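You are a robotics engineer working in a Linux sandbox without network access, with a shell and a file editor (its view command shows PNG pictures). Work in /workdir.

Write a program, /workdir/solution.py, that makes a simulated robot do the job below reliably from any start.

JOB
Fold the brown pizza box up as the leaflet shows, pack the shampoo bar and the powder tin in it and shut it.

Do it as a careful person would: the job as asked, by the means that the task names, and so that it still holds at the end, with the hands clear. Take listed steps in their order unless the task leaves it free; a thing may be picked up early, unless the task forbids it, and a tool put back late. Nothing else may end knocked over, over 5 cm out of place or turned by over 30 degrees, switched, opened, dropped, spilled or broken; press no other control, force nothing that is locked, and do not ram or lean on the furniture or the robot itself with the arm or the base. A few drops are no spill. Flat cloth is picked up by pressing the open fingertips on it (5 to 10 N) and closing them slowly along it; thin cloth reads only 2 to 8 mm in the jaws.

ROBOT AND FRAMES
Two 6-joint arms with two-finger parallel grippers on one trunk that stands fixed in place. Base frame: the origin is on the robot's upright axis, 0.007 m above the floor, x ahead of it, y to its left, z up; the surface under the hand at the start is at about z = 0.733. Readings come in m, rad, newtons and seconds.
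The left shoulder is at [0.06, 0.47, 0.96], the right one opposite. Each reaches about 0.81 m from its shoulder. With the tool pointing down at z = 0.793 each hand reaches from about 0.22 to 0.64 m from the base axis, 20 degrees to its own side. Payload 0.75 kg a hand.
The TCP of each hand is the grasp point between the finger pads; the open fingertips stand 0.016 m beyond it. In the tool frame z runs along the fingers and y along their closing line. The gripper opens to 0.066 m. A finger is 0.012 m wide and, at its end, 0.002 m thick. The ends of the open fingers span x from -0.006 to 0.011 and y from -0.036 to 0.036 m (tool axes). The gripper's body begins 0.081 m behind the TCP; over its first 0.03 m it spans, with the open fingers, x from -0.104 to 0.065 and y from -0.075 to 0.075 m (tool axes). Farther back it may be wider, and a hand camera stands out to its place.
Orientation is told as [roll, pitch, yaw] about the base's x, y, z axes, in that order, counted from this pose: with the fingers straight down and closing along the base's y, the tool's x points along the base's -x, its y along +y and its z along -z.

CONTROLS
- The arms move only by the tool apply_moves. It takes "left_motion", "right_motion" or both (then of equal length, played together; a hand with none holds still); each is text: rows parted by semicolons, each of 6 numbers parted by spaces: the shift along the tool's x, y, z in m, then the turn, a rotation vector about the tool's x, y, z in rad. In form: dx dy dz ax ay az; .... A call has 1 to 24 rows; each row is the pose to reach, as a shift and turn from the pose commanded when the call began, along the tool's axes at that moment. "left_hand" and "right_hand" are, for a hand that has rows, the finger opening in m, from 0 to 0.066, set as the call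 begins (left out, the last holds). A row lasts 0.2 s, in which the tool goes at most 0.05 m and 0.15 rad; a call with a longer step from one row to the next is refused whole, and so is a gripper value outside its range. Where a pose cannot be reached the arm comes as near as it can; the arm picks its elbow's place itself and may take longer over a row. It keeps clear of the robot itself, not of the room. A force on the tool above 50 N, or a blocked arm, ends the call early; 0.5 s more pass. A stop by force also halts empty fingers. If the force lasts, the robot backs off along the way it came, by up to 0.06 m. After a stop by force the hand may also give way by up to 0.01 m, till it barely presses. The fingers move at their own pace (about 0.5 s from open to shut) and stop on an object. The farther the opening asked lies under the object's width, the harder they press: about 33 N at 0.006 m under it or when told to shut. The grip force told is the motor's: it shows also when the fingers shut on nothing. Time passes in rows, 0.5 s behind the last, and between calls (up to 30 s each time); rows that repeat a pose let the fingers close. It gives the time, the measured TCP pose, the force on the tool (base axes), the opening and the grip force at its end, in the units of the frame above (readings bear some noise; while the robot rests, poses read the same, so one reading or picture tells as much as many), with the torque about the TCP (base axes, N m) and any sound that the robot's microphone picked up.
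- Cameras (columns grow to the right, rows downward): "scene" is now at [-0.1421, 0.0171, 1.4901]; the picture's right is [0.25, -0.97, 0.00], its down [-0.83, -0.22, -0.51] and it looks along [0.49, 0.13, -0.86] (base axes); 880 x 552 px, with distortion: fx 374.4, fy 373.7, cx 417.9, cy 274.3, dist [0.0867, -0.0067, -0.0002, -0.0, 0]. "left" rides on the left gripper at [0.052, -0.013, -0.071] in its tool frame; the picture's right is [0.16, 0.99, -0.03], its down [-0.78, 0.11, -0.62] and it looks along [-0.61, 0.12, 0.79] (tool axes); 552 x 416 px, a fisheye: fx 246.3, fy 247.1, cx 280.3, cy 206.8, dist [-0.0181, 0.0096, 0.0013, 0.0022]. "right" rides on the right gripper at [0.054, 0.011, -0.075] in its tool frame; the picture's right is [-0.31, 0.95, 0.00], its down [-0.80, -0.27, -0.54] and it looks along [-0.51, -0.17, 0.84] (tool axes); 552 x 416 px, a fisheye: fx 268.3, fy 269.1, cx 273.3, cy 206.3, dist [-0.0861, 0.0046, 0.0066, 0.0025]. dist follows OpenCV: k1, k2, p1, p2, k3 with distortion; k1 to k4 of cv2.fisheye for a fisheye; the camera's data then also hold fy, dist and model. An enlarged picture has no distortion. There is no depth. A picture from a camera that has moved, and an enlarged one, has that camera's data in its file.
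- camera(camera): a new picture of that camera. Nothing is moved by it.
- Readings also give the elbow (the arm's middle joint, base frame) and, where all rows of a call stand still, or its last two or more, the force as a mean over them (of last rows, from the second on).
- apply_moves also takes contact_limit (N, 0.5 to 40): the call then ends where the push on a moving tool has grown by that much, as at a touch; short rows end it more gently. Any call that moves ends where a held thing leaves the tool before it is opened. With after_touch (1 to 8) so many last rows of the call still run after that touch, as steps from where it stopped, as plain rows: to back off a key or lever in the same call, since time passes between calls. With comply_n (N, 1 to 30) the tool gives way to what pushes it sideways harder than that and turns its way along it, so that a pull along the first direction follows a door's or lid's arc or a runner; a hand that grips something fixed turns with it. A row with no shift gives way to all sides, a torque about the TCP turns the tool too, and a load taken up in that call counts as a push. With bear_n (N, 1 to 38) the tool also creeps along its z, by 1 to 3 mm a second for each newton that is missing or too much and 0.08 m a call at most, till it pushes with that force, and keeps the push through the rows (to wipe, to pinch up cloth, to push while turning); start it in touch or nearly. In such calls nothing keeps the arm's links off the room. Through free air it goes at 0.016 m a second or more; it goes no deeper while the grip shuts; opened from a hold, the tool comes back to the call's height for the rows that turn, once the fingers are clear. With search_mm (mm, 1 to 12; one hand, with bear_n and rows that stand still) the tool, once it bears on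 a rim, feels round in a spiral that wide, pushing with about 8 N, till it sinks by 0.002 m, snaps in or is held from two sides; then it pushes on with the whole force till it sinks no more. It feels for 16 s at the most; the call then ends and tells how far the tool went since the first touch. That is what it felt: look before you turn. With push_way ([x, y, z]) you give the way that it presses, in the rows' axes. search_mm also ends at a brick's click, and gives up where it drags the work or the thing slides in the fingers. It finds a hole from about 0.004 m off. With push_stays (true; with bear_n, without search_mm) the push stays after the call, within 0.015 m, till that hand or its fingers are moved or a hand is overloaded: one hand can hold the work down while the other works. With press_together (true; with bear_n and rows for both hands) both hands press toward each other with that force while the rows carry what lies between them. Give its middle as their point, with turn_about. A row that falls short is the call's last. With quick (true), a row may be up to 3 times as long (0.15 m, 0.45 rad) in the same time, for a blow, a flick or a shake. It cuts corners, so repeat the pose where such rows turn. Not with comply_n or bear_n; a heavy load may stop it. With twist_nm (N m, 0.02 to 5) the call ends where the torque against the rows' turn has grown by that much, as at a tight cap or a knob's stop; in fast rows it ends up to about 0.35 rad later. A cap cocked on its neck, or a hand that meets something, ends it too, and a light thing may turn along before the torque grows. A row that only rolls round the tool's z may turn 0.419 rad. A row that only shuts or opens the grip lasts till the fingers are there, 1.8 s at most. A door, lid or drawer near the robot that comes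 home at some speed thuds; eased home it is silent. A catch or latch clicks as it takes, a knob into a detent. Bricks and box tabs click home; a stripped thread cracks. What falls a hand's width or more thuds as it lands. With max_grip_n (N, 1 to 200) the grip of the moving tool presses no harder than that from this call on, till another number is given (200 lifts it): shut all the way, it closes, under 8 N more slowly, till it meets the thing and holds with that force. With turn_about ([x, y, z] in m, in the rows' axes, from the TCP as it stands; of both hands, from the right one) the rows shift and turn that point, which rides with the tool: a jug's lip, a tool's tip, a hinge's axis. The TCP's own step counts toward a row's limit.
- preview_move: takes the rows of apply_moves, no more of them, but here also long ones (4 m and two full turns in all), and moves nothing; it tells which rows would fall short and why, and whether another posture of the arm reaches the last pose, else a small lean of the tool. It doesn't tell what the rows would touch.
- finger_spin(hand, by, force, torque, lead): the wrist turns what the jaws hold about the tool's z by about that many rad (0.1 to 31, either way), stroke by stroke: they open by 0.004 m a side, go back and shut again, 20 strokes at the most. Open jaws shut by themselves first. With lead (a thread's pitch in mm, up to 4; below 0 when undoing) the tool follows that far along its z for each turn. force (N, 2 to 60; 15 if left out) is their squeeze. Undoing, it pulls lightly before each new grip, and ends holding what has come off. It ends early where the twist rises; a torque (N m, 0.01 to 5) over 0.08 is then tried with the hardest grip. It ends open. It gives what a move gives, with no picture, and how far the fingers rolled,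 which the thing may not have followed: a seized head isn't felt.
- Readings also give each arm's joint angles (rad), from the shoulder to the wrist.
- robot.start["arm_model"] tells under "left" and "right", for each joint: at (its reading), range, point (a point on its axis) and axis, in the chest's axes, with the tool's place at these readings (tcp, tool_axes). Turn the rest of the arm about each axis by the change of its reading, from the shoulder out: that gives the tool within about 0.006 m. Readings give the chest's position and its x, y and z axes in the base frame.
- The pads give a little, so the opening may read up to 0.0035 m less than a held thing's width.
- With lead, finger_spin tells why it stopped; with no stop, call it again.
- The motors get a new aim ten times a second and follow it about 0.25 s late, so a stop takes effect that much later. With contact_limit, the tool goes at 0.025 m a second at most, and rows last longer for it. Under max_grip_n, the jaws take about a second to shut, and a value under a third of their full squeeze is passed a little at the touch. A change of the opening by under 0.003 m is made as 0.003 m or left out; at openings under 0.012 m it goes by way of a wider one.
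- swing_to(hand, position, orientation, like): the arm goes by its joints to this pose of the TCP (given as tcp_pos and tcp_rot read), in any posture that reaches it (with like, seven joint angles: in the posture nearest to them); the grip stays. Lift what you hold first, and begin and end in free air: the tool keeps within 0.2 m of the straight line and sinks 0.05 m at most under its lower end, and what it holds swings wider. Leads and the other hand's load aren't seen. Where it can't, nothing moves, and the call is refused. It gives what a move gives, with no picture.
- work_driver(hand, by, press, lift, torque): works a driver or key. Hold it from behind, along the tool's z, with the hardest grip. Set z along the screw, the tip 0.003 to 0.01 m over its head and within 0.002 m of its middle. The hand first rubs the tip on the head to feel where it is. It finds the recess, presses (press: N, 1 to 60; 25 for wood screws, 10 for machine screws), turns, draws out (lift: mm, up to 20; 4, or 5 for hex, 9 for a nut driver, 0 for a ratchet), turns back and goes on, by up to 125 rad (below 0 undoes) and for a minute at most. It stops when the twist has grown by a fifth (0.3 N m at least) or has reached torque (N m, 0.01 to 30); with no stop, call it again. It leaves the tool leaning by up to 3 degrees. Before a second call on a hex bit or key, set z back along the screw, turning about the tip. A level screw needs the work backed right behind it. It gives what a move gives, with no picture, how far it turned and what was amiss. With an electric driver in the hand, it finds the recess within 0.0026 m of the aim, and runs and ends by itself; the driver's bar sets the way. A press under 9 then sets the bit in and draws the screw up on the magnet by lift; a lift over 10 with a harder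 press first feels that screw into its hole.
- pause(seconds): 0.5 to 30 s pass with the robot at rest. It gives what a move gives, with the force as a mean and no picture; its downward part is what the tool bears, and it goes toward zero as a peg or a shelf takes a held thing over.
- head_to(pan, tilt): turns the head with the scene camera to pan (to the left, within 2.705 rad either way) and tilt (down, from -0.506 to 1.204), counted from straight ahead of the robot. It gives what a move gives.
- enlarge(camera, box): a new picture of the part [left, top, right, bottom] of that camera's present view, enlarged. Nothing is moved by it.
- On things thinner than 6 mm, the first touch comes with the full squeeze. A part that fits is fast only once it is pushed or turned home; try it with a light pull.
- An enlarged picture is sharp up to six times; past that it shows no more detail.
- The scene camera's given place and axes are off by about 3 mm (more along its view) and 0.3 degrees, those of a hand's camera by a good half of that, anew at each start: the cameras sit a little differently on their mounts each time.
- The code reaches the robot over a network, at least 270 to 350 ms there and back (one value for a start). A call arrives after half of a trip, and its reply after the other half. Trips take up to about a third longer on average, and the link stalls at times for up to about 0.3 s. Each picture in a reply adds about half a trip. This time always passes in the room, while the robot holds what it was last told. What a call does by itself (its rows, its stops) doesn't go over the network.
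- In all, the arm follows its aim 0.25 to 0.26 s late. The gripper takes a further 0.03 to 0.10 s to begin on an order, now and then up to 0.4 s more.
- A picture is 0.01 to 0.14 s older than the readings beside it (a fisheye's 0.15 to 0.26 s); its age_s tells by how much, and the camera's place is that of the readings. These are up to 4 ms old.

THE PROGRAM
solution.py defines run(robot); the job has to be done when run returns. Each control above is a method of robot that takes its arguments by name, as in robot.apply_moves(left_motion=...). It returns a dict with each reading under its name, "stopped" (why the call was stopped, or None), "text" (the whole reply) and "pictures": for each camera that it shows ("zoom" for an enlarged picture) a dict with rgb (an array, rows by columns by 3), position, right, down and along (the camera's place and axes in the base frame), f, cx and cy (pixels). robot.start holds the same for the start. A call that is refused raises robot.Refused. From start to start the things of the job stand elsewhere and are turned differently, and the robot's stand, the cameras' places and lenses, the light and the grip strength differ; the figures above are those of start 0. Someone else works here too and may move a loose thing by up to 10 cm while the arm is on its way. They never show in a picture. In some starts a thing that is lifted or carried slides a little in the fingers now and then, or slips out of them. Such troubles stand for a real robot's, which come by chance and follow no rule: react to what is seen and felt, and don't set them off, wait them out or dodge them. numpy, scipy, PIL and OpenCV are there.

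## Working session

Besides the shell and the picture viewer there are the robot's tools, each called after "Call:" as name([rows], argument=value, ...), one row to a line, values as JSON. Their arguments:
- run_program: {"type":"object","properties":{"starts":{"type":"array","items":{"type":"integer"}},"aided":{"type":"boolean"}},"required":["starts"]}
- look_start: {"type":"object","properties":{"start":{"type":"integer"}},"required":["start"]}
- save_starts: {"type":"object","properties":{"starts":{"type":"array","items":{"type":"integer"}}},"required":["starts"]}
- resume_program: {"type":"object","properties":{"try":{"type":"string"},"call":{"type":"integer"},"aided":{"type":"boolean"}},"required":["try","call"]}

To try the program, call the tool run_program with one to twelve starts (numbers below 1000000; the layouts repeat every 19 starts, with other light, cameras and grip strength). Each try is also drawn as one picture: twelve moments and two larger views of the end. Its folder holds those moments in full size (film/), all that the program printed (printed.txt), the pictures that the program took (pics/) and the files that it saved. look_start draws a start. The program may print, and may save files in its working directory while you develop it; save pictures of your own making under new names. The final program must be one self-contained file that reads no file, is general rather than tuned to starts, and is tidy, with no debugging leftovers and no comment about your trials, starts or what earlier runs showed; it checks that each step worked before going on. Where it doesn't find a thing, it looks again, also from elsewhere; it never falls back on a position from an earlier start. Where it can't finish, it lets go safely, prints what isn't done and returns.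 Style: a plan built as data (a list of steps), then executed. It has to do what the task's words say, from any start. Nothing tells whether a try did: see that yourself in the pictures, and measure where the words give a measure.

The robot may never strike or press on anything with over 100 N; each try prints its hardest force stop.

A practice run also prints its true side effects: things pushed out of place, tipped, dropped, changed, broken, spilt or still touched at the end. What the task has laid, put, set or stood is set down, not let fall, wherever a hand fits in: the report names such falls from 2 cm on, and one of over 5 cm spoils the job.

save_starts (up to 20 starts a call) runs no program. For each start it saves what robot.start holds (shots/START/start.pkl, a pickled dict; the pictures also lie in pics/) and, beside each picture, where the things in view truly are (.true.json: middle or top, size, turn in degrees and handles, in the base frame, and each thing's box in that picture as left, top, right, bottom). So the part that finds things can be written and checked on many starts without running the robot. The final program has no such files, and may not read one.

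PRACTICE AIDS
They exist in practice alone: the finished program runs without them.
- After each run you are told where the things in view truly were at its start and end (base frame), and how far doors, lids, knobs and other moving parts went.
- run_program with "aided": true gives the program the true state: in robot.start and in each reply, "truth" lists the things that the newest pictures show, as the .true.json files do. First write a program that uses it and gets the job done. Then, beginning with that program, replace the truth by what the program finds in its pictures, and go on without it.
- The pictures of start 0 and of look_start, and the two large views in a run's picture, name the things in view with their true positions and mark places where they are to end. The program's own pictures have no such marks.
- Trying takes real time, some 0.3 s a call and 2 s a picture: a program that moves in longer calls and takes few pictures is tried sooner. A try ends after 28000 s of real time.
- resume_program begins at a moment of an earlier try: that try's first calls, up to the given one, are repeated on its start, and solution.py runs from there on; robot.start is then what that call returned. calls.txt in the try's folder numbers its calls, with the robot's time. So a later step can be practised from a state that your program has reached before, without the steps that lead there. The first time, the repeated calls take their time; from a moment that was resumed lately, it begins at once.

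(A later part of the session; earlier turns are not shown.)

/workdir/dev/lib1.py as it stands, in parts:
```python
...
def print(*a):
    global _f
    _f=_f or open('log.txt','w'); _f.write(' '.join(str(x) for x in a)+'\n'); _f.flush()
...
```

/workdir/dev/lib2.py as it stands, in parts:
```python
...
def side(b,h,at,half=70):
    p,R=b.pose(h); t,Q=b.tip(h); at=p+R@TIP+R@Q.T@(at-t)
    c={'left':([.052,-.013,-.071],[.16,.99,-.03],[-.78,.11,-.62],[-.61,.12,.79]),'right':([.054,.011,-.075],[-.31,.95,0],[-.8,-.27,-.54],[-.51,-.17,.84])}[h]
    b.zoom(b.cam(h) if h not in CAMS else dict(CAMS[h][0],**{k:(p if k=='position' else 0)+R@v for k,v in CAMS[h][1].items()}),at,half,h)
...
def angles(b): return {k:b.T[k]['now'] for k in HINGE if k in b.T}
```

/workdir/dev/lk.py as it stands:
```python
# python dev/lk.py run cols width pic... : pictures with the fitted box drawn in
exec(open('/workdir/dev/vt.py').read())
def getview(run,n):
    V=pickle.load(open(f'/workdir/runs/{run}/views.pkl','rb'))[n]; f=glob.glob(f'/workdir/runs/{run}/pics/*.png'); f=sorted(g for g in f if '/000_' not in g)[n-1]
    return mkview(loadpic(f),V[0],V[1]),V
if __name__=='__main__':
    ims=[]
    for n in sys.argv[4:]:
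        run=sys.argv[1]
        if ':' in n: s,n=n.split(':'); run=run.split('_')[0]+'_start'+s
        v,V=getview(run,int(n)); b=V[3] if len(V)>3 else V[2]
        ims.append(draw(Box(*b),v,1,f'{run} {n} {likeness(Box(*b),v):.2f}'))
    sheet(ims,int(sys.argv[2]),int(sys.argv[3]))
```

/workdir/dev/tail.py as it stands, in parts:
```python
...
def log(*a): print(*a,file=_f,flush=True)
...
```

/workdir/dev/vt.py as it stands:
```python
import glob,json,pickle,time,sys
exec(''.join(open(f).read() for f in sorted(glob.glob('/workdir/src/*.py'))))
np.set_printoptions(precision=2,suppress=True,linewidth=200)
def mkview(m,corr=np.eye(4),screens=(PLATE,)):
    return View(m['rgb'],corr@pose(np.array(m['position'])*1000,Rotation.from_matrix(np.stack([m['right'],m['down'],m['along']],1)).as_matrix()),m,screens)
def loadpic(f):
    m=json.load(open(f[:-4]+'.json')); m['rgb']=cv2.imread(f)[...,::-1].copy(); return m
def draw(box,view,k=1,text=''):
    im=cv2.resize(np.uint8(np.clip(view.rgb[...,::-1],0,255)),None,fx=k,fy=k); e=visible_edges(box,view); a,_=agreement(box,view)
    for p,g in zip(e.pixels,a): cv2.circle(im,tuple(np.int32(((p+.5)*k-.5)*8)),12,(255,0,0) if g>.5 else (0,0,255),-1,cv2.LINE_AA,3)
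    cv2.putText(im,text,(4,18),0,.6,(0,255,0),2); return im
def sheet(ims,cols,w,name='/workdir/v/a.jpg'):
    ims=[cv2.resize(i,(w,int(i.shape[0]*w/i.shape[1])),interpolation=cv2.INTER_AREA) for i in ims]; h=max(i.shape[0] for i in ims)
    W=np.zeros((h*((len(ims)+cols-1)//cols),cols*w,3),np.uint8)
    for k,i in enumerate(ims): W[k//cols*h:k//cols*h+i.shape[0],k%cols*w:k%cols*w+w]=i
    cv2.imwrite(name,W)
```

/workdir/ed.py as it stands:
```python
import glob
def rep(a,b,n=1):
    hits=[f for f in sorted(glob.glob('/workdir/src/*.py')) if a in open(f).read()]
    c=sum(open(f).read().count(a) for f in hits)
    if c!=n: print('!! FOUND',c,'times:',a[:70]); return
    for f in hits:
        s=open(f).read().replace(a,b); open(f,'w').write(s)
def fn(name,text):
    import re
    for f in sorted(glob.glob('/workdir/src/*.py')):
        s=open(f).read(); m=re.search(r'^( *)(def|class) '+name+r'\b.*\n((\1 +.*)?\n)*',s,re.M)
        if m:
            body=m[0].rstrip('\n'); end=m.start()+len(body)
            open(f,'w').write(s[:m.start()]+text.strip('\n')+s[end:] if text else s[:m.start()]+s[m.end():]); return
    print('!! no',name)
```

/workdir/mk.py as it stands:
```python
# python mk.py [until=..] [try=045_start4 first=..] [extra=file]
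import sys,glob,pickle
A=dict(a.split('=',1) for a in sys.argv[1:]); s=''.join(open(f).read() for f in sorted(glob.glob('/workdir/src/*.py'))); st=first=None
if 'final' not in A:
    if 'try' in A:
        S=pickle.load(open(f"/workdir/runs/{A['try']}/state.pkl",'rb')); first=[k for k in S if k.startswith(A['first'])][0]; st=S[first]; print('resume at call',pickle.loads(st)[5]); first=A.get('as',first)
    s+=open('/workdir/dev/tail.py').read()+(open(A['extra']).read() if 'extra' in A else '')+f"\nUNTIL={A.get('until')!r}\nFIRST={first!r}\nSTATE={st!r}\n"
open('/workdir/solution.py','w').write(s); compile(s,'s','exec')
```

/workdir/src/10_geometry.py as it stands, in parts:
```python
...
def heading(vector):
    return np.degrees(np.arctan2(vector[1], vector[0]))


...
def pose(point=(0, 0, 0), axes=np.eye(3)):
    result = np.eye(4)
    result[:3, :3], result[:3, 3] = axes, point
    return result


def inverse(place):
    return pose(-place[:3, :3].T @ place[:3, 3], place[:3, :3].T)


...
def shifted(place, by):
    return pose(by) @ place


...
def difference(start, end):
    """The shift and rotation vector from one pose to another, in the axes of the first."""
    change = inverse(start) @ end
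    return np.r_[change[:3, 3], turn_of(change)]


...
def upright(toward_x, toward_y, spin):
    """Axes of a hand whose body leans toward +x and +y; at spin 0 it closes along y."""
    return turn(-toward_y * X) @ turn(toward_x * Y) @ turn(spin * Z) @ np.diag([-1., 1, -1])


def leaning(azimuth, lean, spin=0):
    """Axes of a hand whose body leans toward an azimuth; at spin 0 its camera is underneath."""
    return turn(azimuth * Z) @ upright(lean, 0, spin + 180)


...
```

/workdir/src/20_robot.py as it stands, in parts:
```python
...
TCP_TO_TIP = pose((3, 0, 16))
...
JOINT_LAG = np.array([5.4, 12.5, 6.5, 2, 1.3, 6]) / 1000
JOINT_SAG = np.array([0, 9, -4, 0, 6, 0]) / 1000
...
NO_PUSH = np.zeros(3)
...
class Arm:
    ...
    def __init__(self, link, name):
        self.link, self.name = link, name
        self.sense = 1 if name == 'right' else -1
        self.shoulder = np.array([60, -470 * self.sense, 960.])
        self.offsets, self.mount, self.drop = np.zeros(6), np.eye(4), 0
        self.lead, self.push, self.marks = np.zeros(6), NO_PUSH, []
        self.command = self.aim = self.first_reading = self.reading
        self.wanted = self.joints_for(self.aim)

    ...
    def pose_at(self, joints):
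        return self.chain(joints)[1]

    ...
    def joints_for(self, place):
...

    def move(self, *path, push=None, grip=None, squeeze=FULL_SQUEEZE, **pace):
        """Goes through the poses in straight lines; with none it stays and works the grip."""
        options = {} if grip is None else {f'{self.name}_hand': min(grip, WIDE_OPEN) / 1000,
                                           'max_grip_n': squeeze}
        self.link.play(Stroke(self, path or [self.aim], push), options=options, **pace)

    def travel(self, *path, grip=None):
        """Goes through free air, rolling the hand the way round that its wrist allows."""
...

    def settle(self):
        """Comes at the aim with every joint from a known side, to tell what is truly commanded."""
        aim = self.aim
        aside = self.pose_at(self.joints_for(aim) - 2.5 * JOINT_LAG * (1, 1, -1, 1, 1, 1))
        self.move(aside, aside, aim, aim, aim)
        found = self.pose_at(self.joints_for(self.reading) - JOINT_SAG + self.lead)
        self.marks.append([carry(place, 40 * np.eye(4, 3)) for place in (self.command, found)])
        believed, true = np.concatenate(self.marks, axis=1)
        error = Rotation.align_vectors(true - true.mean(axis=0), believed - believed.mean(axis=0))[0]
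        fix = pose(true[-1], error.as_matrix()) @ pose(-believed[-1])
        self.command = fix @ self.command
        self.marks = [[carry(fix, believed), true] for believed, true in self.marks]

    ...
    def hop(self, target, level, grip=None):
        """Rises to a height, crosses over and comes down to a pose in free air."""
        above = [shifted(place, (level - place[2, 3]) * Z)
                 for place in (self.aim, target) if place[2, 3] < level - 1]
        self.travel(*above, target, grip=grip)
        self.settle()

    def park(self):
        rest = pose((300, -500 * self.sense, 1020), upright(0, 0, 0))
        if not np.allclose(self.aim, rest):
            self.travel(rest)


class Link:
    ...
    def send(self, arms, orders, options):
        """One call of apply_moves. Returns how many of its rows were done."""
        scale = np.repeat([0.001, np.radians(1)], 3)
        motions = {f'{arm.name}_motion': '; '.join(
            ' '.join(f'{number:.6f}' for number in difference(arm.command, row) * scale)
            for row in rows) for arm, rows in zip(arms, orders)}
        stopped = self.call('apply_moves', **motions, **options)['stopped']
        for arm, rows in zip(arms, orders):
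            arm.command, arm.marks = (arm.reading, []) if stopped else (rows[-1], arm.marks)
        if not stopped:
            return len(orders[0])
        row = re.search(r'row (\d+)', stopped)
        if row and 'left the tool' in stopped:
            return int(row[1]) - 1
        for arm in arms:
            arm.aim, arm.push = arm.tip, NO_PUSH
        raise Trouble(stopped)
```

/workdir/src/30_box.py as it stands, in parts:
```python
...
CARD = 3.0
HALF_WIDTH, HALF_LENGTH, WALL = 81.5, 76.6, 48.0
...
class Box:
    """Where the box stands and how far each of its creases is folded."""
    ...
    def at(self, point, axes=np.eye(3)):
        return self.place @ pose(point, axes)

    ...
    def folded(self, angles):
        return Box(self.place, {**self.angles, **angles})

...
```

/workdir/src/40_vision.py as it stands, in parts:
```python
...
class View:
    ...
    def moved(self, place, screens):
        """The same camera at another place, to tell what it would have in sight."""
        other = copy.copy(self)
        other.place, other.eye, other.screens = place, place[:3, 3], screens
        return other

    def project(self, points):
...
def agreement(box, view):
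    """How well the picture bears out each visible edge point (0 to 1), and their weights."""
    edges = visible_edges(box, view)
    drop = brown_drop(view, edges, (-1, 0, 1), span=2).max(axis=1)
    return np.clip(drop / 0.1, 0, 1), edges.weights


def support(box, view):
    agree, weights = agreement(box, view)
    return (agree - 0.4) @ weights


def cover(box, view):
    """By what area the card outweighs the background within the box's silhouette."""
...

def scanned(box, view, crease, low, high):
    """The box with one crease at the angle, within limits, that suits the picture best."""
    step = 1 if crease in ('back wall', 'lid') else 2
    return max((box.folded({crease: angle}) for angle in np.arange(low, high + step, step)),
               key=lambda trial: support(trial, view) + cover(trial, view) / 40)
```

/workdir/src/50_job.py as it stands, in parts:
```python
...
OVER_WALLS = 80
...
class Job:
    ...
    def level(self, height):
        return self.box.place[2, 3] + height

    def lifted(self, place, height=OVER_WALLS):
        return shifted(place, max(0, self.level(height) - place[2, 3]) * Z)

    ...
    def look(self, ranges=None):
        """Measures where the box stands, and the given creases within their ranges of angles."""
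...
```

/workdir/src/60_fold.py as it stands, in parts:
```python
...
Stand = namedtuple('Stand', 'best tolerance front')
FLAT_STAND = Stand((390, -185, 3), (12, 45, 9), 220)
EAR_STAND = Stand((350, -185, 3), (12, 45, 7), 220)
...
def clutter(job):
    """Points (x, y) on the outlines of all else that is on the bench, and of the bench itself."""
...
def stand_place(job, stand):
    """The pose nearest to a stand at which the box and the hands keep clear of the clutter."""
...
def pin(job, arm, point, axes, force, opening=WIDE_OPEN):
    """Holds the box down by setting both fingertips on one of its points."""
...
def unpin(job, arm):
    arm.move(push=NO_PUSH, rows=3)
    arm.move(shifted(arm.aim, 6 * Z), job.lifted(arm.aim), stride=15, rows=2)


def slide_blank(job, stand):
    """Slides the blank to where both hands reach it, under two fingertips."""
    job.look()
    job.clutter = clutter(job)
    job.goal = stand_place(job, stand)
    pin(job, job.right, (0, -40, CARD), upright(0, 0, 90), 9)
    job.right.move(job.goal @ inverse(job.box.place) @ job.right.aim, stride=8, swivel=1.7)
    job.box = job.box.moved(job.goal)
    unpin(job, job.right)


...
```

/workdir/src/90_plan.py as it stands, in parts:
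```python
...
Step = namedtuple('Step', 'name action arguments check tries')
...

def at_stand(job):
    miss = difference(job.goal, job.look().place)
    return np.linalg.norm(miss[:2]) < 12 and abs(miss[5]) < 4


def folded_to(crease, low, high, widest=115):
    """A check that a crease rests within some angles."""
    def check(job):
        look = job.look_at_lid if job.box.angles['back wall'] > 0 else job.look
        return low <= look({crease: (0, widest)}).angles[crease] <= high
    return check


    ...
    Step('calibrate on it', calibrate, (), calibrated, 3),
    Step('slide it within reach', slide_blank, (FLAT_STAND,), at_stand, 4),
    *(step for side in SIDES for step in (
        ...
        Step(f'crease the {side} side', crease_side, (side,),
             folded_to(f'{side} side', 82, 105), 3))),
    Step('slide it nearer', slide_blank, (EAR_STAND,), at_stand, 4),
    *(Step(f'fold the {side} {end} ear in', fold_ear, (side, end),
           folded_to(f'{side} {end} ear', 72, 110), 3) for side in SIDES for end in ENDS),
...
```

```bash
cd /workdir && grep -h -o "stopped in row[^\"]*" runs/0*/printed.txt runs/0*/log.txt 2>/dev/null | sed 's/[0-9]\+/N/g' | cut -c1-200 | sort | uniq -c | sort -rn | head; grep -n "stopped" dev/lib[012].py | cut -c1-220; grep -A3 "STOP" runs/046_start2/log.txt | tail -9 | cut -c1-120; python - <<'EOF'
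exec(open('dev/lk.py').read().split("if __name__")[0])
v,V=getview('046_start4',32); b=Box(*V[3]); t=b.folded({'far side':69})
print([(a,round(support(b.folded({'far side':a}),v)),round((cover(b.folded({'far side':a}),v)-cover(b,v))/40)) for a in (8,12,14,16,64,66,68,70,72)])
ims=[draw(b,v),draw(t,v)]
for r in('046_start4','046_start2'):
    v,V=getview(r,23)
    class J: box=Box(*V[2]); close_up=lambda s,*a,**k:v
    j=J(); j.clutter=c=clutter(j); im=draw(j.box,v); t0=time.time(); p=stand_place(j,FLAT_STAND); print(p[:2,3],heading(p[:,0]),time.time()-t0)
    for u in v.project(np.c_[c,np.full(len(c),742)]): cv2.circle(im,tuple(np.int32(u)),1,(0,0,255),-1)
    ims.append(im)
sheet(ims,2,800)
EOF
```

```text
      4 stopped in row N (right hand): the held thing left the tool; the commanded pose is now the measured one']
      4 stopped in row N (right hand): the held thing left the tool; the commanded pose is now the measured one
      3 stopped in row N (right hand): the held thing left the tool; the commanded pose is now the
      2 stopped in row N (right hand): the force on the tool passed its limit at N N (the readings are from after the stop); the commanded pose is now the measured one']
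      2 stopped in row N (right hand): the force on the tool passed its limit at N N (the readings are from after the stop); the commanded pose is now the measured one
      2 stopped in row N (right hand): the force on the tool changed by as much as was asked; the commanded pose now lies on the row's line, as far along as the tool got
dev/lib0.py:32:            if s.last['stopped']:
dev/lib0.py:33:                print('STOP',s.last['stopped'])
m179 crease_side:14 r [64 -2 12.2] e[16 -2 4.3] w11.6 F[2 2 2] STOP stopped in row 2 (right hand): the held thing left t
m180 crease_side:14 r [54.9 -1.9 7.7] e[6.9 -1.9 -0.1] w11.1 F[10 -1 22] box[345 -198 741 177]
m181 crease_side:14 r [52.7 -1.7 7 ] e[7.5 -1.7 2.2] w6.5 F[9 -2 26] fs=141 ffe=-9 fbe=-9 box[340 -197 741 177]
m182 crease_side:15 r [66 -0.7 25.2] e[-0.8 -0.7 -1.1] w62.9 F[2 -4 12] fs=82 ffe=0 fbe=0 box[334 -196 741 177]
--
m198 crease_side:14 r [64 -4.5 11.3] e[16 -4.5 3.5] w11.6 F[0 0 1] ffe=-4 fbe=-5 STOP stopped in row 2 (right hand): the
m199 crease_side:14 r [55.6 -2.7 8 ] e[7.6 -2.7 0.2] w11.7 F[10 -1 24] ffe=-10 fbe=-10 box[317 -199 741 179]
m200 crease_side:14 r [55.3 -1.9 8.7] e[10.1 -1.9 3.9] w3.1 F[11 -3 30] fs=141 box[311 -198 741 180]
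m201 crease_side:15 r [65.9 -0.9 25.4] e[-0.9 -0.9 -0.9] w63.2 F[3 -4 13] fs=83 ffe=-0 fbe=0 box[304 -196 741 180]
[(8, 127, -8), (12, 129, 1), (14, 130, -1), (16, 129, -4), (64, 124, -9), (66, 124, -7), (68, 124, -3), (70, 124, 1), (72, 124, 3)]
[ 390. -185.] 3.0000000000000004 0.40842700004577637
[ 390. -185.] 3.0000000000000004 0.4982445240020752
```

View /workdir/v/a.jpg

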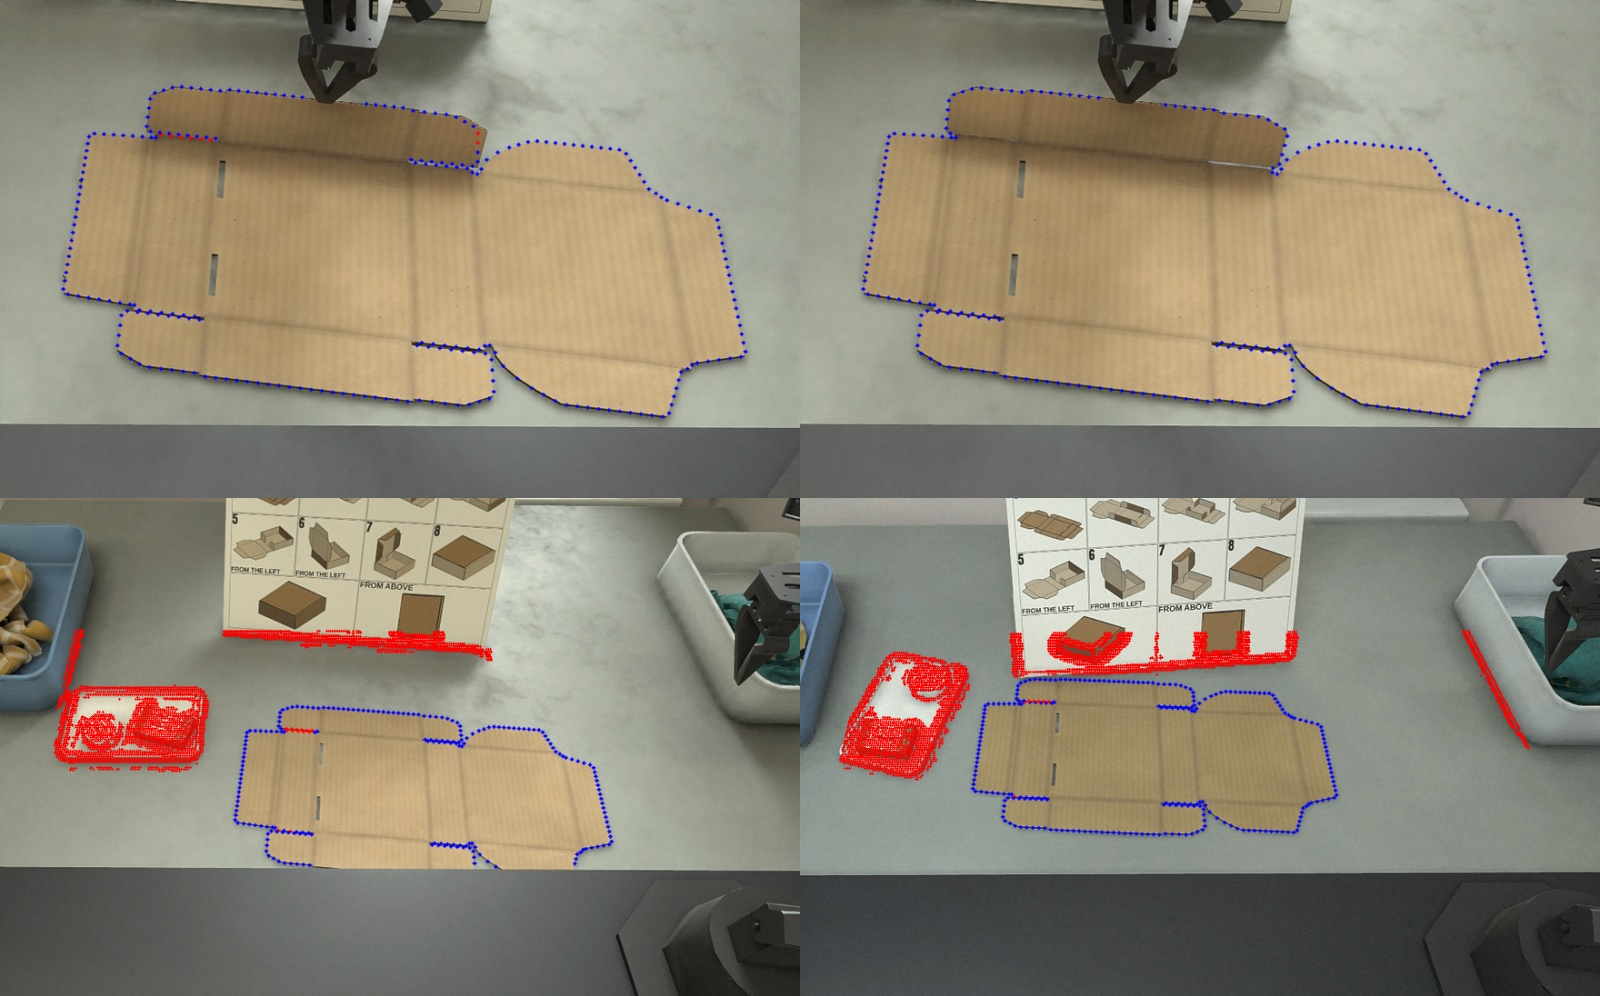

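```bash
cd /workdir && python - <<'EOF'
from ed import *
fn('settle','''
    def settle(self):
        """Comes at the aim with every joint from a known side, to tell what is truly commanded."""
        aim = self.aim
        aside = self.pose_at(self.joints_for(aim) - 2.5 * JOINT_LAG * (1, 1, -1, 1, 1, 1))
        self.move(aside, aside, aim, aim, aim)
        self.command = self.pose_at(self.joints_for(self.reading) - JOINT_SAG + self.lead)
''')
rep("        self.lead, self.push, self.marks = np.zeros(6), NO_PUSH, []\n","        self.lead, self.push = np.zeros(6), NO_PUSH\n")
rep('''            arm.command, arm.marks = (arm.reading, []) if stopped else (rows[-1], arm.marks)
''','''            arm.command = arm.reading if stopped else rows[-1]
''')
rep('''        scale = np.repeat([0.001, np.radians(1)], 3)
        motions = {f'{arm.name}_motion': '; '.join(
            ' '.join(f'{number:.6f}' for number in difference(arm.command, row) * scale)
            for row in rows) for arm, rows in zip(arms, orders)}
''','''        motions = {f'{arm.name}_motion': '; '.join(map(arm.row_for, rows))
                   for arm, rows in zip(arms, orders)}
''')
rep('''    def move(self, *path''','''    def row_for(self, order):
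        change = difference(*(place @ inverse(TCP_TO_TIP) for place in (self.command, order)))
        return ' '.join(f'{number:.6f}' for number in (*change[:3] / 1000, *np.radians(change[3:])))

    def move(self, *path''')
rep('''def support(box, view):
    agree, weights = agreement(box, view)
    return (agree - 0.4) @ weights''','''def support(box, view, par=0.4):
    agree, weights = agreement(box, view)
    return (agree - par) @ weights''')
fn('scanned','''
def scanned(box, view, crease, low, high):
    """The box with one crease at the angle, within limits, that suits the picture best."""
    def merit(trial):
        surprise = min(abs(trial.angles[crease] - box.angles[crease]), 40)
        return support(trial, view, 0.7) + cover(trial, view) / 25 - surprise / 20

    step = 1 if crease in ('back wall', 'lid', 'roll') else 2
    return max((box.folded({crease: angle}) for angle in np.arange(low, high + 1, step)), key=merit)
''')
fn('slide_blank','''
def feel_bench(job):
    pin(job, job.right, min(((x, -200, CARD) for x in (-40, 40)),
                            key=lambda point: abs(job.box.at(point)[0, 3] - BEST_REACH)),
        upright(0, 0, 0), 9, 30)
    unpin(job, job.right)


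def slide_blank(job, stand):
    """Slides the blank to a stand, holding a raised side by its faces or else an ear's edges."""
    arm = job.right
    arm.park()
    box = job.look()
    job.clutter = clutter(job)
    job.goal = stand_place(job, stand)
    across = 1 if box.at((0, -90, 0))[0, 3] < BEST_REACH else -1
    lying = box.angles['far side'] < 45
    grasp = pose((across * 106, -100, 1) if lying else (across * 83, -50, 14), upright(0, 0, 90))
    arm.hop(job.lifted(box.place @ grasp, 20 if lying else 64), job.level(OVER_WALLS), 56)
    place = job.look().place @ grasp
    arm.move(shifted(place, 14 * Z), shifted(place, 2 * Z), stride=8)
    arm.move(push=-4 * lying * Z, rows=3)
    arm.move(place, grip=0, squeeze=10, rows=6)
    arm.move(push=NO_PUSH, rows=2)
    if not lying or 38 < arm.opening < 46:
        arm.move(job.goal @ grasp, stride=10, swivel=2)
        job.box = job.box.moved(job.goal)
    arm.move(shifted(arm.aim, 8 * Z), grip=max(arm.opening + 3, 36), rows=3)
    arm.move(job.lifted(arm.aim))
''')
rep('''FLAT_STAND = Stand(''','''BEST_REACH = 385
FLAT_STAND = Stand(''')
rep('''    Step('slide it within reach\'''','''    Step('feel the height of the bench', feel_bench, (), height_agrees, 2),
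    Step('slide it within reach\'''')
rep('''def at_stand(''','''def height_agrees(job):
    return abs(job.right.drop) < 4


def at_stand(''')
rep("folded_to(f'{side} side', 82, 105)","folded_to(f'{side} side', 78, 105)")
EOF
python mk.py
```

```text
(no output)
```

Call:
run_program(starts=[2], aided=true)

```text
start 2: the program ran to its end; ended at 276 s after 128 calls; force stops 0; side effects: none; picture: runs/047_start2/film.png
truly, at the start (base frame, m): brown pizza box middle [0.41, -0.067, 0.741], turned 177.0 degrees; shampoo bar middle [0.423, 0.24, 0.754], turned 81.0 degrees; brown pizza box inside top [0.41, -0.069, 0.742], turned 177.0 degrees; powder tin middle [0.528, 0.192, 0.752], turned -56.0 degrees; brown pizza box right side middle [0.304, -0.061, 0.741], turned to -0.0 degrees (shut 90.0, open 0.0); brown pizza box right back ear middle [0.299, -0.161, 0.741], turned to 0.0 degrees (shut 90.0, open 0.0); brown pizza box right front ear middle [0.31, 0.041, 0.741], turned to -0.0 degrees (shut 90.0, open 0.0); brown pizza box back wall middle [0.404, -0.168, 0.741], turned to -0.0 degrees (shut 90.0, open 0.0); brown pizza box front wall middle [0.416, 0.034, 0.741], turned to -0.0 degrees (shut 90.0, open 0.0); brown pizza box wall top middle [0.417, 0.061, 0.741], turned to -0.0 degrees (shut 90.0, open 0.0); brown pizza box inner wall middle [0.419, 0.088, 0.741], turned to 0.0 degrees (shut 90.0, open 0.0); brown pizza box left side middle [0.515, -0.073, 0.741], turned to -0.0 degrees (shut 90.0, open 0.0); brown pizza box left back ear middle [0.509, -0.173, 0.741], turned to 0.0 degrees (shut 90.0, open 0.0); brown pizza box right lid wing middle [0.303, -0.261, 0.741], turned to 0.0 degrees (shut 90.0, open 0.0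); brown pizza box left front ear middle [0.521, 0.029, 0.741], turned to -0.0 degrees (shut 90.0, open 0.0); brown pizza box lid middle [0.399, -0.263, 0.741], turned to 0.0 degrees (shut 90.0, open 0.0)
truly, at the end (base frame, m): brown pizza box middle [0.404, -0.066, 0.741], turned 177.0 degrees; shampoo bar middle [0.423, 0.24, 0.754], turned 81.0 degrees; brown pizza box inside top [0.404, -0.067, 0.742], turned 177.0 degrees; powder tin middle [0.528, 0.192, 0.752], turned -56.0 degrees; brown pizza box lid flap middle [0.388, -0.352, 0.741], turned to 0.0 degrees (shut 90.0, open 0.0); laundry tub middle [0.564, 0.444, 0.783], turned -90.0 degrees; brown pizza box right lid wing middle [0.298, -0.259, 0.741], turned to 0.0 degrees (shut 90.0, open 0.0); brown pizza box lid middle [0.393, -0.262, 0.741], turned to 0.0 degrees (shut 90.0, open 0.0); checked towel middle [0.588, 0.465, 0.766], its own corners [[0.5, 0.453, 0.744], [0.562, 0.376, 0.755], [0.713, 0.522, 0.809], [0.506, 0.431, 0.802]], 18% lying open; brown pizza box left lid wing middle [0.488, -0.27, 0.741], turned to 0.0 degrees (shut 90.0, open 0.0); teal t-shirt middle [0.558, -0.74, 0.775], its own corners (two of the hem, then the upper outer ends) [[0.571, -0.822, 0.745], [0.554, -0.753, 0.745], [0.661, -0.693, 0.744], [0.483, -0.797, 0.744]], the middle of its top edge [0.583, -0.663, 0.749], 19% lying open; goods tray middle [0.478, 0.223, 0.745], turned -106.0 degrees; laundry tub middle [0.567, -0.748, 0.783], turned -90.0 degrees; brown pizza box right back ear middle [0.293, -0.16, 0.741], turned to -0.0 degrees (shut 90.0, open 0.0)
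truly, parts that move: brown pizza box right side turns from 90 (shut) to 0 (open) degrees: -0 at the start, -0.1 to -0 on the way, -0 at the end; brown pizza box right back ear turns from 90 (shut) to 0 (open) degrees: 0 at the start, 0 to 0 on the way, -0 at the end; brown pizza box right front ear turns from 90 (shut) to 0 (open) degrees: -0 at the start, -0 to -0 on the way, 0 at the end; brown pizza box back wall turns from 90 (shut) to 0 (open) degrees: -0 at the start, -0 to -0 on the way, -0 at the end; brown pizza box front wall turns from 90 (shut) to 0 (open) degrees: -0 at the start, -0 to -0 on the way, 0 at the end; brown pizza box wall top turns from 90 (shut) to 0 (open) degrees: -0 at the start, -0 to -0 on the way, -0 at the end; brown pizza box inner wall turns from 90 (shut) to 0 (open) degrees: 0 at the start, 0 to 0 on the way, 0 at the end; brown pizza box left side turns from 90 (shut) to 0 (open) degrees: -0 at the start, -0 to -0 on the way, 0 at the end
Trying to slide it within reach: the check did not pass.
Trying to slide it within reach: the check did not pass.
Trying to slide it within reach: the check did not pass.
Trying to slide it within reach: the check did not pass.
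FAILED slide it within reach
```

```bash
cd /workdir && sed -n '/^S.*feel/,$p' runs/047_start2/log.txt | head -24 | cut -c1-120; grep "slide_blank:14" runs/047_start2/log.txt | cut -c1-120
```

```text
S63 t144 feel the height of the bench | [410. -67. 741.] 177.0 
m64 feel_bench:1/pin:7 r [-40.2 -199 30.2] e[-0.2 1 2.2] w29.9 F[2 0 2]
m65 feel_bench:1/pin:7 r [-41.5 -198.8 29.3] e[-1.5 1.2 1.3] w29.9 F[-5 -4 2]
L66 pic22 err[-2.4  1.4 -0.1]  like 0.98 cpu0.1
m67 feel_bench:1/pin:9 r [-38.3 -199.9 4.4] e[1.7 0.1 1.4] w29.9 F[2 0 2]
m68 feel_bench:1/pin:10 r [-38.3 -200 3.4] e[1.7 -0 0.4] w30.1 F[2 1 11]
m69 feel_bench:1/pin:13 r [-38.4 -200 3 ] e[1.6 -0 -0 ] w29.9 F[4 0 10]
m70 feel_bench:4/unpin:1 r [-38.9 -199.6 4.5] e[1.1 0.4 1.5] w29.9 F[0 -1 -4]
m71 feel_bench:4/unpin:2 r [-39.3 -199.7 81.3] e[0.7 0.3 1.3] w29.9 F[0 0 -4]
S71 t159 slide it within reach | [410. -67. 741.] 177.0 
m72 slide_blank:3/park:3 r [-83.3 -436.7 279.8] e[0.2 1 0.3] w29.9 F[1 1 -4]
L73 pic23 err[-2.5  1.4 -0.2]  like 0.98 cpu0.1
m75 slide_blank:10/hop:4 r [-105.7 -100.6 19.7] e[0.3 -0.6 -0.3] w55.9 F[0 1 2]
m76 slide_blank:10/hop:5 r [-106.2 -102.3 19.9] e[-0.2 -2.3 -0.1] w55.9 F[-4 -5 1]
L77 pic25 err[-2.5  1.4 -0.2]  like 0.92 cpu0.1
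m78 slide_blank:12 r [-105.5 -99.8 3.3] e[0.5 0.2 0.3] w55.9 F[-2 -3 2]
m79 slide_blank:13 r [-105.7 -99.9 2.9] e[0.3 0.1 -0.1] w55.9 F[-1 -1 8]
m80 slide_blank:14 r [-104.7 -100.3 2.7] e[1.3 -0.3 1.7] w0.0 F[0 -2 13] box[407 -67 741 177]
m81 slide_blank:15 r [-104 -97.5 3.2] e[2 2.5 2.2] w0.0 F[0 -2 -3]
m82 slide_blank:19 r [-103.6 -97 10.3] e[2.4 3 1.3] w36.0 F[1 1 -4]
m83 slide_blank:20 r [-105.1 -99.4 79.8] e[0.9 0.6 -0.2] w36.0 F[0 -2 -4]
L84 pic26 err[-2.   1.6 -0.1]  like 0.97 cpu0.1
m85 slide_blank:3/park:3 r [-79.2 -436.1 274.1] e[1.8 1.6 -5.3] w36.0 F[-4 1 -4]
L86 pic27 err[-2.1  1.6 -0.2]  like 0.98 cpu0.1
m80 slide_blank:14 r [-104.7 -100.3 2.7] e[1.3 -0.3 1.7] w0.0 F[0 -2 13] box[407 -67 741 177]
m93 slide_blank:14 r [-106.3 -98.4 3 ] e[-0.3 1.6 2 ] w0.0 F[1 -1 11]
m106 slide_blank:14 r [-107 -99.8 2.6] e[-1 0.2 1.6] w39.9 F[-1 -3 10]
m119 slide_blank:14 r [-106.1 -99.6 2.9] e[-0.1 0.4 1.9] w0.0 F[0 -1 11]
```

```bash
cd /workdir && python - <<'EOF'
from ed import *
fn('feel_bench','''
def choose_goal(job, stand):
    job.right.park()
    job.look()
    job.clutter = clutter(job)
    job.goal = stand_place(job, stand)


def drag_blank(job):
    """Drags the flat blank toward its first stand under two fingertips."""
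    choose_goal(job, FLAT_STAND)
    pin(job, job.right, (0, -50, CARD), upright(0, 0, 90), 9)
    job.right.move(job.goal @ inverse(job.box.place) @ job.right.aim, stride=8, swivel=1.7)
    job.box = job.box.moved(job.goal)
    unpin(job, job.right)
''')
fn('slide_blank','''
def slide_blank(job, stand):
    """Slides the blank to a stand by its raised far side."""
    arm, grasp = job.right, pose((HALF_WIDTH, -40, 12), upright(0, 0, 90))
    choose_goal(job, stand)
    if at_goal(job):
        return
    arm.hop(job.lifted(job.box.place @ shifted(grasp, 8 * X), 64), job.level(OVER_WALLS), 50)
    place = job.look().place
    arm.move(*(place @ shifted(grasp, (8, 0, height)) for height in (52, 0)), stride=15)
    arm.move(place @ grasp, grip=0, rows=4)
    arm.move(job.goal @ grasp, stride=10, swivel=2)
    job.box = job.box.moved(job.goal)
    arm.move(grip=50, rows=3)
    arm.move(job.lifted(arm.aim))


def at_goal(job, shift=9, angle=3.5):
    miss = difference(job.goal, job.look().place)
    return np.linalg.norm(miss[:2]) < shift and abs(miss[5]) < angle
''')
fn('height_agrees','''
def near_goal(job):
    return at_goal(job, 25, 20)
''')
fn('at_stand','')
s=open('src/90_plan.py').read()
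a=s.index("    Step('feel the"); b=s.index("    *(Step(f'fold the {side} {end} ear")
s=s[:a]+'''    Step('drag it within reach', drag_blank, (), near_goal, 6),
    Step('raise the far side', raise_side, ('far',), folded_to('far side', 52, 105), 3),
    Step('square the box up', slide_blank, (FLAT_STAND,), at_goal, 3),
    Step('crease the far side', crease_side, ('far',), folded_to('far side', 78, 105), 3),
    Step('raise the near side', raise_side, ('near',), folded_to('near side', 52, 105), 3),
    Step('crease the near side', crease_side, ('near',), folded_to('near side', 78, 105), 3),
    Step('slide the box nearer', slide_blank, (EAR_STAND,), at_goal, 3),
'''+s[b:]
open('src/90_plan.py','w').write(s)
EOF
python mk.py
```

```text
(no output)
```

Call:
run_program(starts=[2], aided=true)

```text
start 2: the program ran to its end; ended at 529 s after 272 calls; force stops 1, the hardest at 50 N; side effects: none; picture: runs/048_start2/film.png
truly, at the start (base frame, m): brown pizza box middle [0.41, -0.067, 0.741], turned 177.0 degrees; shampoo bar middle [0.423, 0.24, 0.754], turned 81.0 degrees; brown pizza box inside top [0.41, -0.069, 0.742], turned 177.0 degrees; powder tin middle [0.528, 0.192, 0.752], turned -56.0 degrees; brown pizza box right side middle [0.304, -0.061, 0.741], turned to -0.0 degrees (shut 90.0, open 0.0); brown pizza box right back ear middle [0.299, -0.161, 0.741], turned to 0.0 degrees (shut 90.0, open 0.0); brown pizza box right front ear middle [0.31, 0.041, 0.741], turned to -0.0 degrees (shut 90.0, open 0.0); brown pizza box back wall middle [0.404, -0.168, 0.741], turned to -0.0 degrees (shut 90.0, open 0.0); brown pizza box front wall middle [0.416, 0.034, 0.741], turned to -0.0 degrees (shut 90.0, open 0.0); brown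 pizza box wall top middle [0.417, 0.061, 0.741], turned to -0.0 degrees (shut 90.0, open 0.0); brown pizza box inner wall middle [0.419, 0.088, 0.741], turned to 0.0 degrees (shut 90.0, open 0.0); brown pizza box left side middle [0.515, -0.073, 0.741], turned to -0.0 degrees (shut 90.0, open 0.0); brown pizza box left back ear middle [0.509, -0.173, 0.741], turned to 0.0 degrees (shut 90.0, open 0.0); brown pizza box right lid wing middle [0.303, -0.261, 0.741], turned to 0.0 degrees (shut 90.0, open 0.0); brown pizza box left front ear middle [0.521, 0.029, 0.741], turned to -0.0 degrees (shut 90.0, open 0.0); brown pizza box lid middle [0.399, -0.263, 0.741], turned to 0.0 degrees (shut 90.0, open 0.0)
truly, at the end (base frame, m): brown pizza box middle [0.343, -0.135, 0.741], turned 172.0 degrees; shampoo bar middle [0.423, 0.24, 0.754], turned 81.0 degrees; brown pizza box inside top [0.343, -0.137, 0.742], turned 172.0 degrees; powder tin middle [0.528, 0.192, 0.752], turned -56.0 degrees; brown pizza box lid flap middle [0.303, -0.42, 0.741], turned to 0.0 degrees (shut 90.0, open 0.0); brown pizza box lid middle [0.315, -0.33, 0.741], turned to -0.0 degrees (shut 90.0, open 0.0); brown pizza box left lid wing middle [0.409, -0.346, 0.741], turned to 0.1 degrees (shut 90.0, open 0.0); brown pizza box right lid wing middle [0.221, -0.319, 0.741], turned to 0.1 degrees (shut 90.0, open 0.0); laundry tub middle [0.564, 0.444, 0.783], turned -90.0 degrees; checked towel middle [0.588, 0.465, 0.766], its own corners [[0.5, 0.453, 0.744], [0.562, 0.376, 0.755], [0.713, 0.522, 0.809], [0.506, 0.431, 0.802]], 18% lying open; brown pizza box left back ear middle [0.423, -0.245, 0.764], turned to -25.3 degrees (shut 90.0, open 0.0); brown pizza box back wall middle [0.329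, -0.235, 0.741], turned to -0.0 degrees (shut 90.0, open 0.0); brown pizza box right back ear middle [0.224, -0.22, 0.741], turned to 0.2 degrees (shut 90.0, open 0.0); goods tray middle [0.478, 0.223, 0.745], turned -106.0 degrees; teal t-shirt middle [0.558, -0.74, 0.775], its own corners (two of the hem, then the upper outer ends) [[0.571, -0.822, 0.745], [0.554, -0.753, 0.745], [0.661, -0.693, 0.744], [0.483, -0.797, 0.744]], the middle of its top edge [0.583, -0.663, 0.749], 19% lying open
truly, parts that move: brown pizza box right side turns from 90 (shut) to 0 (open) degrees: -0 at the start, -0 to 0.4 on the way, 0.4 at the end; brown pizza box right back ear turns from 90 (shut) to 0 (open) degrees: 0 at the start, 0 to 0.2 on the way, 0.2 at the end; brown pizza box right front ear turns from 90 (shut) to 0 (open) degrees: -0 at the start, -0 to 0.8 on the way, 0.6 at the end; brown pizza box back wall turns from 90 (shut) to 0 (open) degrees: -0 at the start, -0.6 to 0.1 on the way, -0 at the end; brown pizza box front wall turns from 90 (shut) to 0 (open) degrees: -0 at the start, -0 to 0.8 on the way, 0.6 at the end; brown pizza box wall top turns from 90 (shut) to 0 (open) degrees: -0 at the start, -0 to 0.1 on the way, 0.1 at the end; brown pizza box inner wall turns from 90 (shut) to 0 (open) degrees: 0 at the start, 0 to 0.1 on the way, 0.1 at the end; brown pizza box left side turns from 90 (shut) to 0 (open) degrees: -0 at the start, -0 to 150.9 on the way, 85.8 at the end
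Trying to drag it within reach: the check did not pass.
Trying to crease the far side: stopped in row 2 (right hand): the force on the tool passed its limit at 50 N (the readings are from after the stop); the commanded pose is now the measured one.
Trying to raise the near side: the check did not pass.
Trying to raise the near side: the check did not pass.
Trying to raise the near side: the check did not pass.
FAILED raise the near side
```

```bash
cd /workdir && cat > lg.sh <<'EOF'
# lg.sh run from-pattern [n] : log lines without free-air moves
sed -n "/^S.*$2/,\$p" runs/$1/log.txt | grep -v "/hop:4\|/park:\|/travel:" | head -${3:-40} | sed 's/ like /~/; s/ cpu[0-9.]*$//; s/^\(m[0-9]*\) [a-z_]*:/\1 :/' | cut -c1-${4:-135}
EOF
sh lg.sh 048_start2 "square" 200 | grep -v hop:5 | head -72
```

```text
S160 t332 square the box up | [ 351. -174.  741.] 171.0 fs=72
m161 :3/choose_goal:1 r [0.5 -330.3 278.9] e[-2.9 -1.1 -0.5] w43.7 F[-1 1 -4]
L162 pic42 err[-1.3  1.5 -0.2] ~0.98
L164 pic44 err[-1.3  1.5 -0.2] ~0.98
L167 pic45 err[-1.3  1.5 -0.2] ~0.98
m168 :8 r [92.3 -38.7 13.9] e[2.8 1.3 1.9] w49.6 F[2 1 2]
m169 :9 r [84.3 -38.7 13.2] e[2.8 1.3 1.2] w1.9 F[8 5 -4] fs=89 box[354 -174 741 171]
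m170 :10 r [99.1 -5.1 13.2] e[1.7 -1 1.2] w1.9 F[-7 -6 4] box[374 -143 741 170]
m171 :12 r [82.9 -39.8 11.9] e[1.4 0.2 -0.1] w50.3 F[-5 -4 2] fs=72
m172 :13 r [82 -39.7 78.8] e[0.5 0.3 -1.2] w50.3 F[-1 -1 -4]
L173 pic46 err[-1.1  0.8 -0.1] ~0.98
S173 t354 crease the far side | [ 374. -142.  741.] 170.0 fs=72
L176 pic47 err[-1.1  0.9 -0.1] ~0.98
m177 :6 r [83.3 1.9 13.1] e[1.8 1.9 1.1] w66.0 F[1 0 2]
m178 :7 r [79.4 -2.6 4.6] e[3 -2.6 -0.1] w65.6 F[5 2 23]
m179 :14 r [71.8 -2 4.1] e[3.5 -2 -0.2] w46.4 F[9 4 12] fs=77 box[377 -142 741 170]
m180 :14 r [69.3 -2.2 6.5] e[3.1 -2.2 -0.3] w42.8 F[8 6 11] fs=87
m181 :14 r [67 -2.7 8.3] e[3.4 -2.7 -0.6] w39.1 F[8 6 10] fs=97
m182 :14 r [64.4 -2.9 10.7] e[3.6 -2.9 -0.2] w34.8 F[7 5 9] fs=110
m183 :14 r [61.9 -2.9 11.9] e[4.1 -2.9 -0.3] w31.3 F[3 1 15] fs=120
m184 :14 r [59.7 -2.7 12.1] e[4.9 -2.7 -0.7] w26.2 F[-1 -5 25] fs=130
m185 :14 r [61 -2.3 11.2] e[9.2 -2.3 -0.8] w21.1 F[2 -4 24] fs=135 ffe=-3 fbe=-3
m186 :14 r [59.3 -1.3 10.5] e[9.3 -1.3 0.5] w18.5 F[-1 0 1] fs=140 ffe=-13 fbe=-13 STOP stopped in row 2 (right hand): the force on the
m187 :4 l [-182.9 621.1 276.1] e[1.3 0.7 -3.3] w66.0 F[2 1 0]
m188 :4 r [66.1 -1.3 19.7] e[6.8 0 9.2] w43.2 F[0 -1 1] fs=106 ffe=0 fbe=1 box[374 -141 741 170]
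m189 :6 r [20.2 -2.2 60.5] e[0.6 -0.1 1.9] w43.2 F[3 5 -5] fs=81 box[347 -136 741 171]
L194 pic48 err[-1.2  0.8  0.1] ~0.83
m195 :6 r [82.7 0.4 14.4] e[1.2 0.4 2.4] w66.0 F[2 0 3]
m196 :7 r [77.1 -4.7 3.9] e[0.6 -4.7 -0.8] w66.0 F[4 1 24]
m197 :14 r [70.3 -4.2 4 ] e[2 -4.2 -0.3] w46.6 F[6 4 12] box[350 -136 741 171]
m198 :14 r [68.4 -4.3 6.4] e[2.2 -4.3 -0.5] w43.2 F[7 4 10] fs=90
m199 :14 r [65.9 -4.3 8.4] e[2.3 -4.3 -0.5] w38.9 F[7 5 9] fs=102
m200 :14 r [63.7 -4.6 10.4] e[2.8 -4.6 -0.5] w35.5 F[7 4 9] fs=113
m201 :14 r [61.7 -4.9 11.5] e[3.9 -4.9 -0.7] w30.8 F[2 0 20] fs=122
m202 :14 r [59.1 -4.8 11.7] e[4.4 -4.8 -1 ] w26.4 F[-2 -4 26] fs=132
m203 :14 r [60.8 -4 11.3] e[8.9 -4 -0.7] w21.1 F[2 -3 26] fs=136 ffe=-5 fbe=-5
m204 :14 r [57.7 -2.8 9.7] e[7.7 -2.8 -0.3] w17.7 F[3 -2 23] fs=144 ffe=-20 fbe=-20 box[348 -135 741 172]
m205 :14 r [56.8 -2.4 8.4] e[8.9 -2.4 0.6] w14.8 F[2 -3 26] fs=151 ffe=-42 fbe=-42
m206 :15 r [73 -2.4 25.8] e[6.1 -2.4 -0.5] w63.9 F[1 -4 12] fs=86 ffe=-25 fbe=-25
m207 :16 r [75.9 -3 11.8] e[0.5 -3 0.2] w66.0 F[-5 -7 6] box[343 -135 741 172]
m208 :17 r [83 -0.9 79.4] e[1.5 -0.9 -0.6] w66.0 F[-1 0 -4]
L209 pic49 err[-1.8  0.8  0. ] fs 83/86~0.86
S209 t414 raise the near side | [ 343. -135.  741.] 172.0 fs=86 ffe=-25 fbe=-25
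L212 pic50 err[-1.8  0.8  0.1] ns 1/0~0.81
m213 :7/pry:12 r [-104.4 0.9 42.9] e[2.1 0.9 32.6] w61.9 F[1 0 2]
m214 :7/pry:13 r [-104.1 1.8 35.5] e[2.3 1.8 34.1] w61.9 F[1 1 2]
m215 :7/pry:14 r [-104.1 1.8 35.5] e[2.3 1.8 34.1] w61.9 F[1 1 2]
m216 :7/pry:15 r [-99.6 2.3 34.4] e[2.9 2.3 32.8] w14.5 F[-3 -2 2]
m217 :7/pry:20 r [-77.6 9.2 35.7] e[6.6 9.2 30 ] w0.0 F[-6 -5 2]
m218 :7/pry:24 r [-80 19.9 60.5] e[9.4 19.9 53.3] w24.0 F[5 6 -3]
m219 :7/pry:26 r [-81.4 19 68.9] e[8.4 19 53.9] w24.0 F[4 7 -2]
L220 pic51 err[-1.8  0.8  0.1] ns 0/0~0.89
m221 :7/pry:12 r [-97.3 19.4 64.7] e[9.1 19.4 54.3] w62.1 F[4 7 -2]
m222 :7/pry:13 r [-98 18.2 54.6] e[8.4 18.2 53.2] w62.1 F[1 2 2]
m223 :7/pry:14 r [-103.6 2.7 36.4] e[2.8 2.7 35 ] w62.1 F[2 1 2]
m224 :7/pry:15 r [-100.2 2.4 34.5] e[2.3 2.4 32.9] w8.8 F[-2 -3 2]
L225 pic52 err[-1.8  0.8  0.1] ns 1/0~0.77
m226 :13 r [-73 16.4 53.5] e[8.5 16.4 49.5] w0.0 F[-2 -1 -4]
m227 :14 r [-69.5 18.3 50.8] e[10 18.3 45.7] w0.0 F[-7 -6 2]
m228 :15 r [-73.2 21.6 59.3] e[8.3 21.6 54.4] w0.0 F[4 6 -2]
m229 :16 r [-79.8 19.5 62.7] e[8.7 19.5 54.7] w43.7 F[-1 -2 -3]
m230 :17 r [-79.9 14.5 132.2] e[8.6 14.5 52.2] w43.7 F[0 -1 -4]
L231 pic53 err[-1.8  0.8  0.1] ns 0/0~0.92
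L234 pic54 err[-1.8  0.8  0.1] ns 0/0~0.92
m235 :7/pry:12 r [-103.6 3.5 42.4] e[2.8 3.5 32 ] w61.7 F[1 1 3]
m236 :7/pry:13 r [-104.2 2.4 35.5] e[2.2 2.4 34.1] w61.7 F[1 0 3]
m237 :7/pry:14 r [-104.2 2.4 35.5] e[2.2 2.4 34.1] w61.7 F[1 0 2]
m238 :7/pry:15 r [-99.6 3.5 35.2] e[2.9 3.5 33.6] w0.0 F[-1 -4 3]
L239 pic55 err[-1.8  0.8  0.1] ns 1/0~0.78
m240 :13 r [-74 16 53.3] e[7.5 16 49.3] w0.0 F[-2 -2 -4]
m241 :14 r [-68.6 18.3 50.9] e[10.9 18.3 45.8] w0.0 F[-6 -6 3]
m242 :15 r [-73.6 21.5 59.4] e[7.9 21.5 54.5] w0.0 F[4 6 -3]
```

```bash
cd /workdir && cat > dev/x1.py <<'EOF'

def extra(job):
    z=job.box.place[2,3]; shown=0
    for a,y,h,R,n in [(job.right,-185,3,upright(0,0,90),'spin90'),(job.right,-185,28,upright(0,0,90),'spin90'),(job.right,-185,28,upright(0,0,0),'spin0'),(job.right,-185,28,upright(0,0,45),'spin45'),(job.right,-185,28,upright(0,0,180),'spin180'),(job.right,-185,3,upright(0,0,0),'spin0'),(job.right,-185,3,upright(0,0,180),'spin180'),(job.right,-320,3,upright(0,0,75),'spin75'),(job.right,-400,28,upright(0,0,90),'spin90'),(job.right,-400,28,upright(0,0,180),'spin180'),(job.right,-400,120,upright(0,0,90),'spin90'),(job.right,-185,10,upright(-48,0,90),'lean'),
        (job.left,0,3,leaning(90,42,90),'scoop'),(job.left,0,3,leaning(90,40),'hold'),(job.left,-130,50,leaning(125,38),'press')]:
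        a.travel(pose((400,y,z+170),R)); xs=np.arange(400,200,-9)
        r=job.link.robot.preview_move(**{a.name+'_motion':'; '.join(a.row_for(pose((x,y,z+h),R)) for x in xs)})
        t=r['text']; m=re.search(r'[Rr]ows? (\d+)',t)
        print(a.name,y,h,n,xs[int(m[1])-1] if m else None,t[:700] if shown<1 else t[:110]); shown+=1
        if n=='lean': a.park()
EOF
python mk.py try=048_start2 first=square until=square extra=dev/x1.py; python - <<'EOF'
exec(open('dev/lk.py').read().split("if __name__")[0])
v,V=getview('048_start2',43)
class J: box=Box(*V[2]); close_up=lambda s,*a,**k:v
j=J(); j.clutter=c=clutter(j); im=draw(j.box,v); t0=time.time(); p=stand_place(j,FLAT_STAND); print(p[:2,3],heading(p[:,0]),time.time()-t0)
i0=im.copy()
for u in v.project(np.c_[c,np.full(len(c),742)]): cv2.circle(im,tuple(np.int32(u)),1,(0,0,255),-1)
sheet([i0,im],2,700)
EOF
```

```text
resume at call 160
[ 372. -140.] -10.5 0.6108987331390381
```

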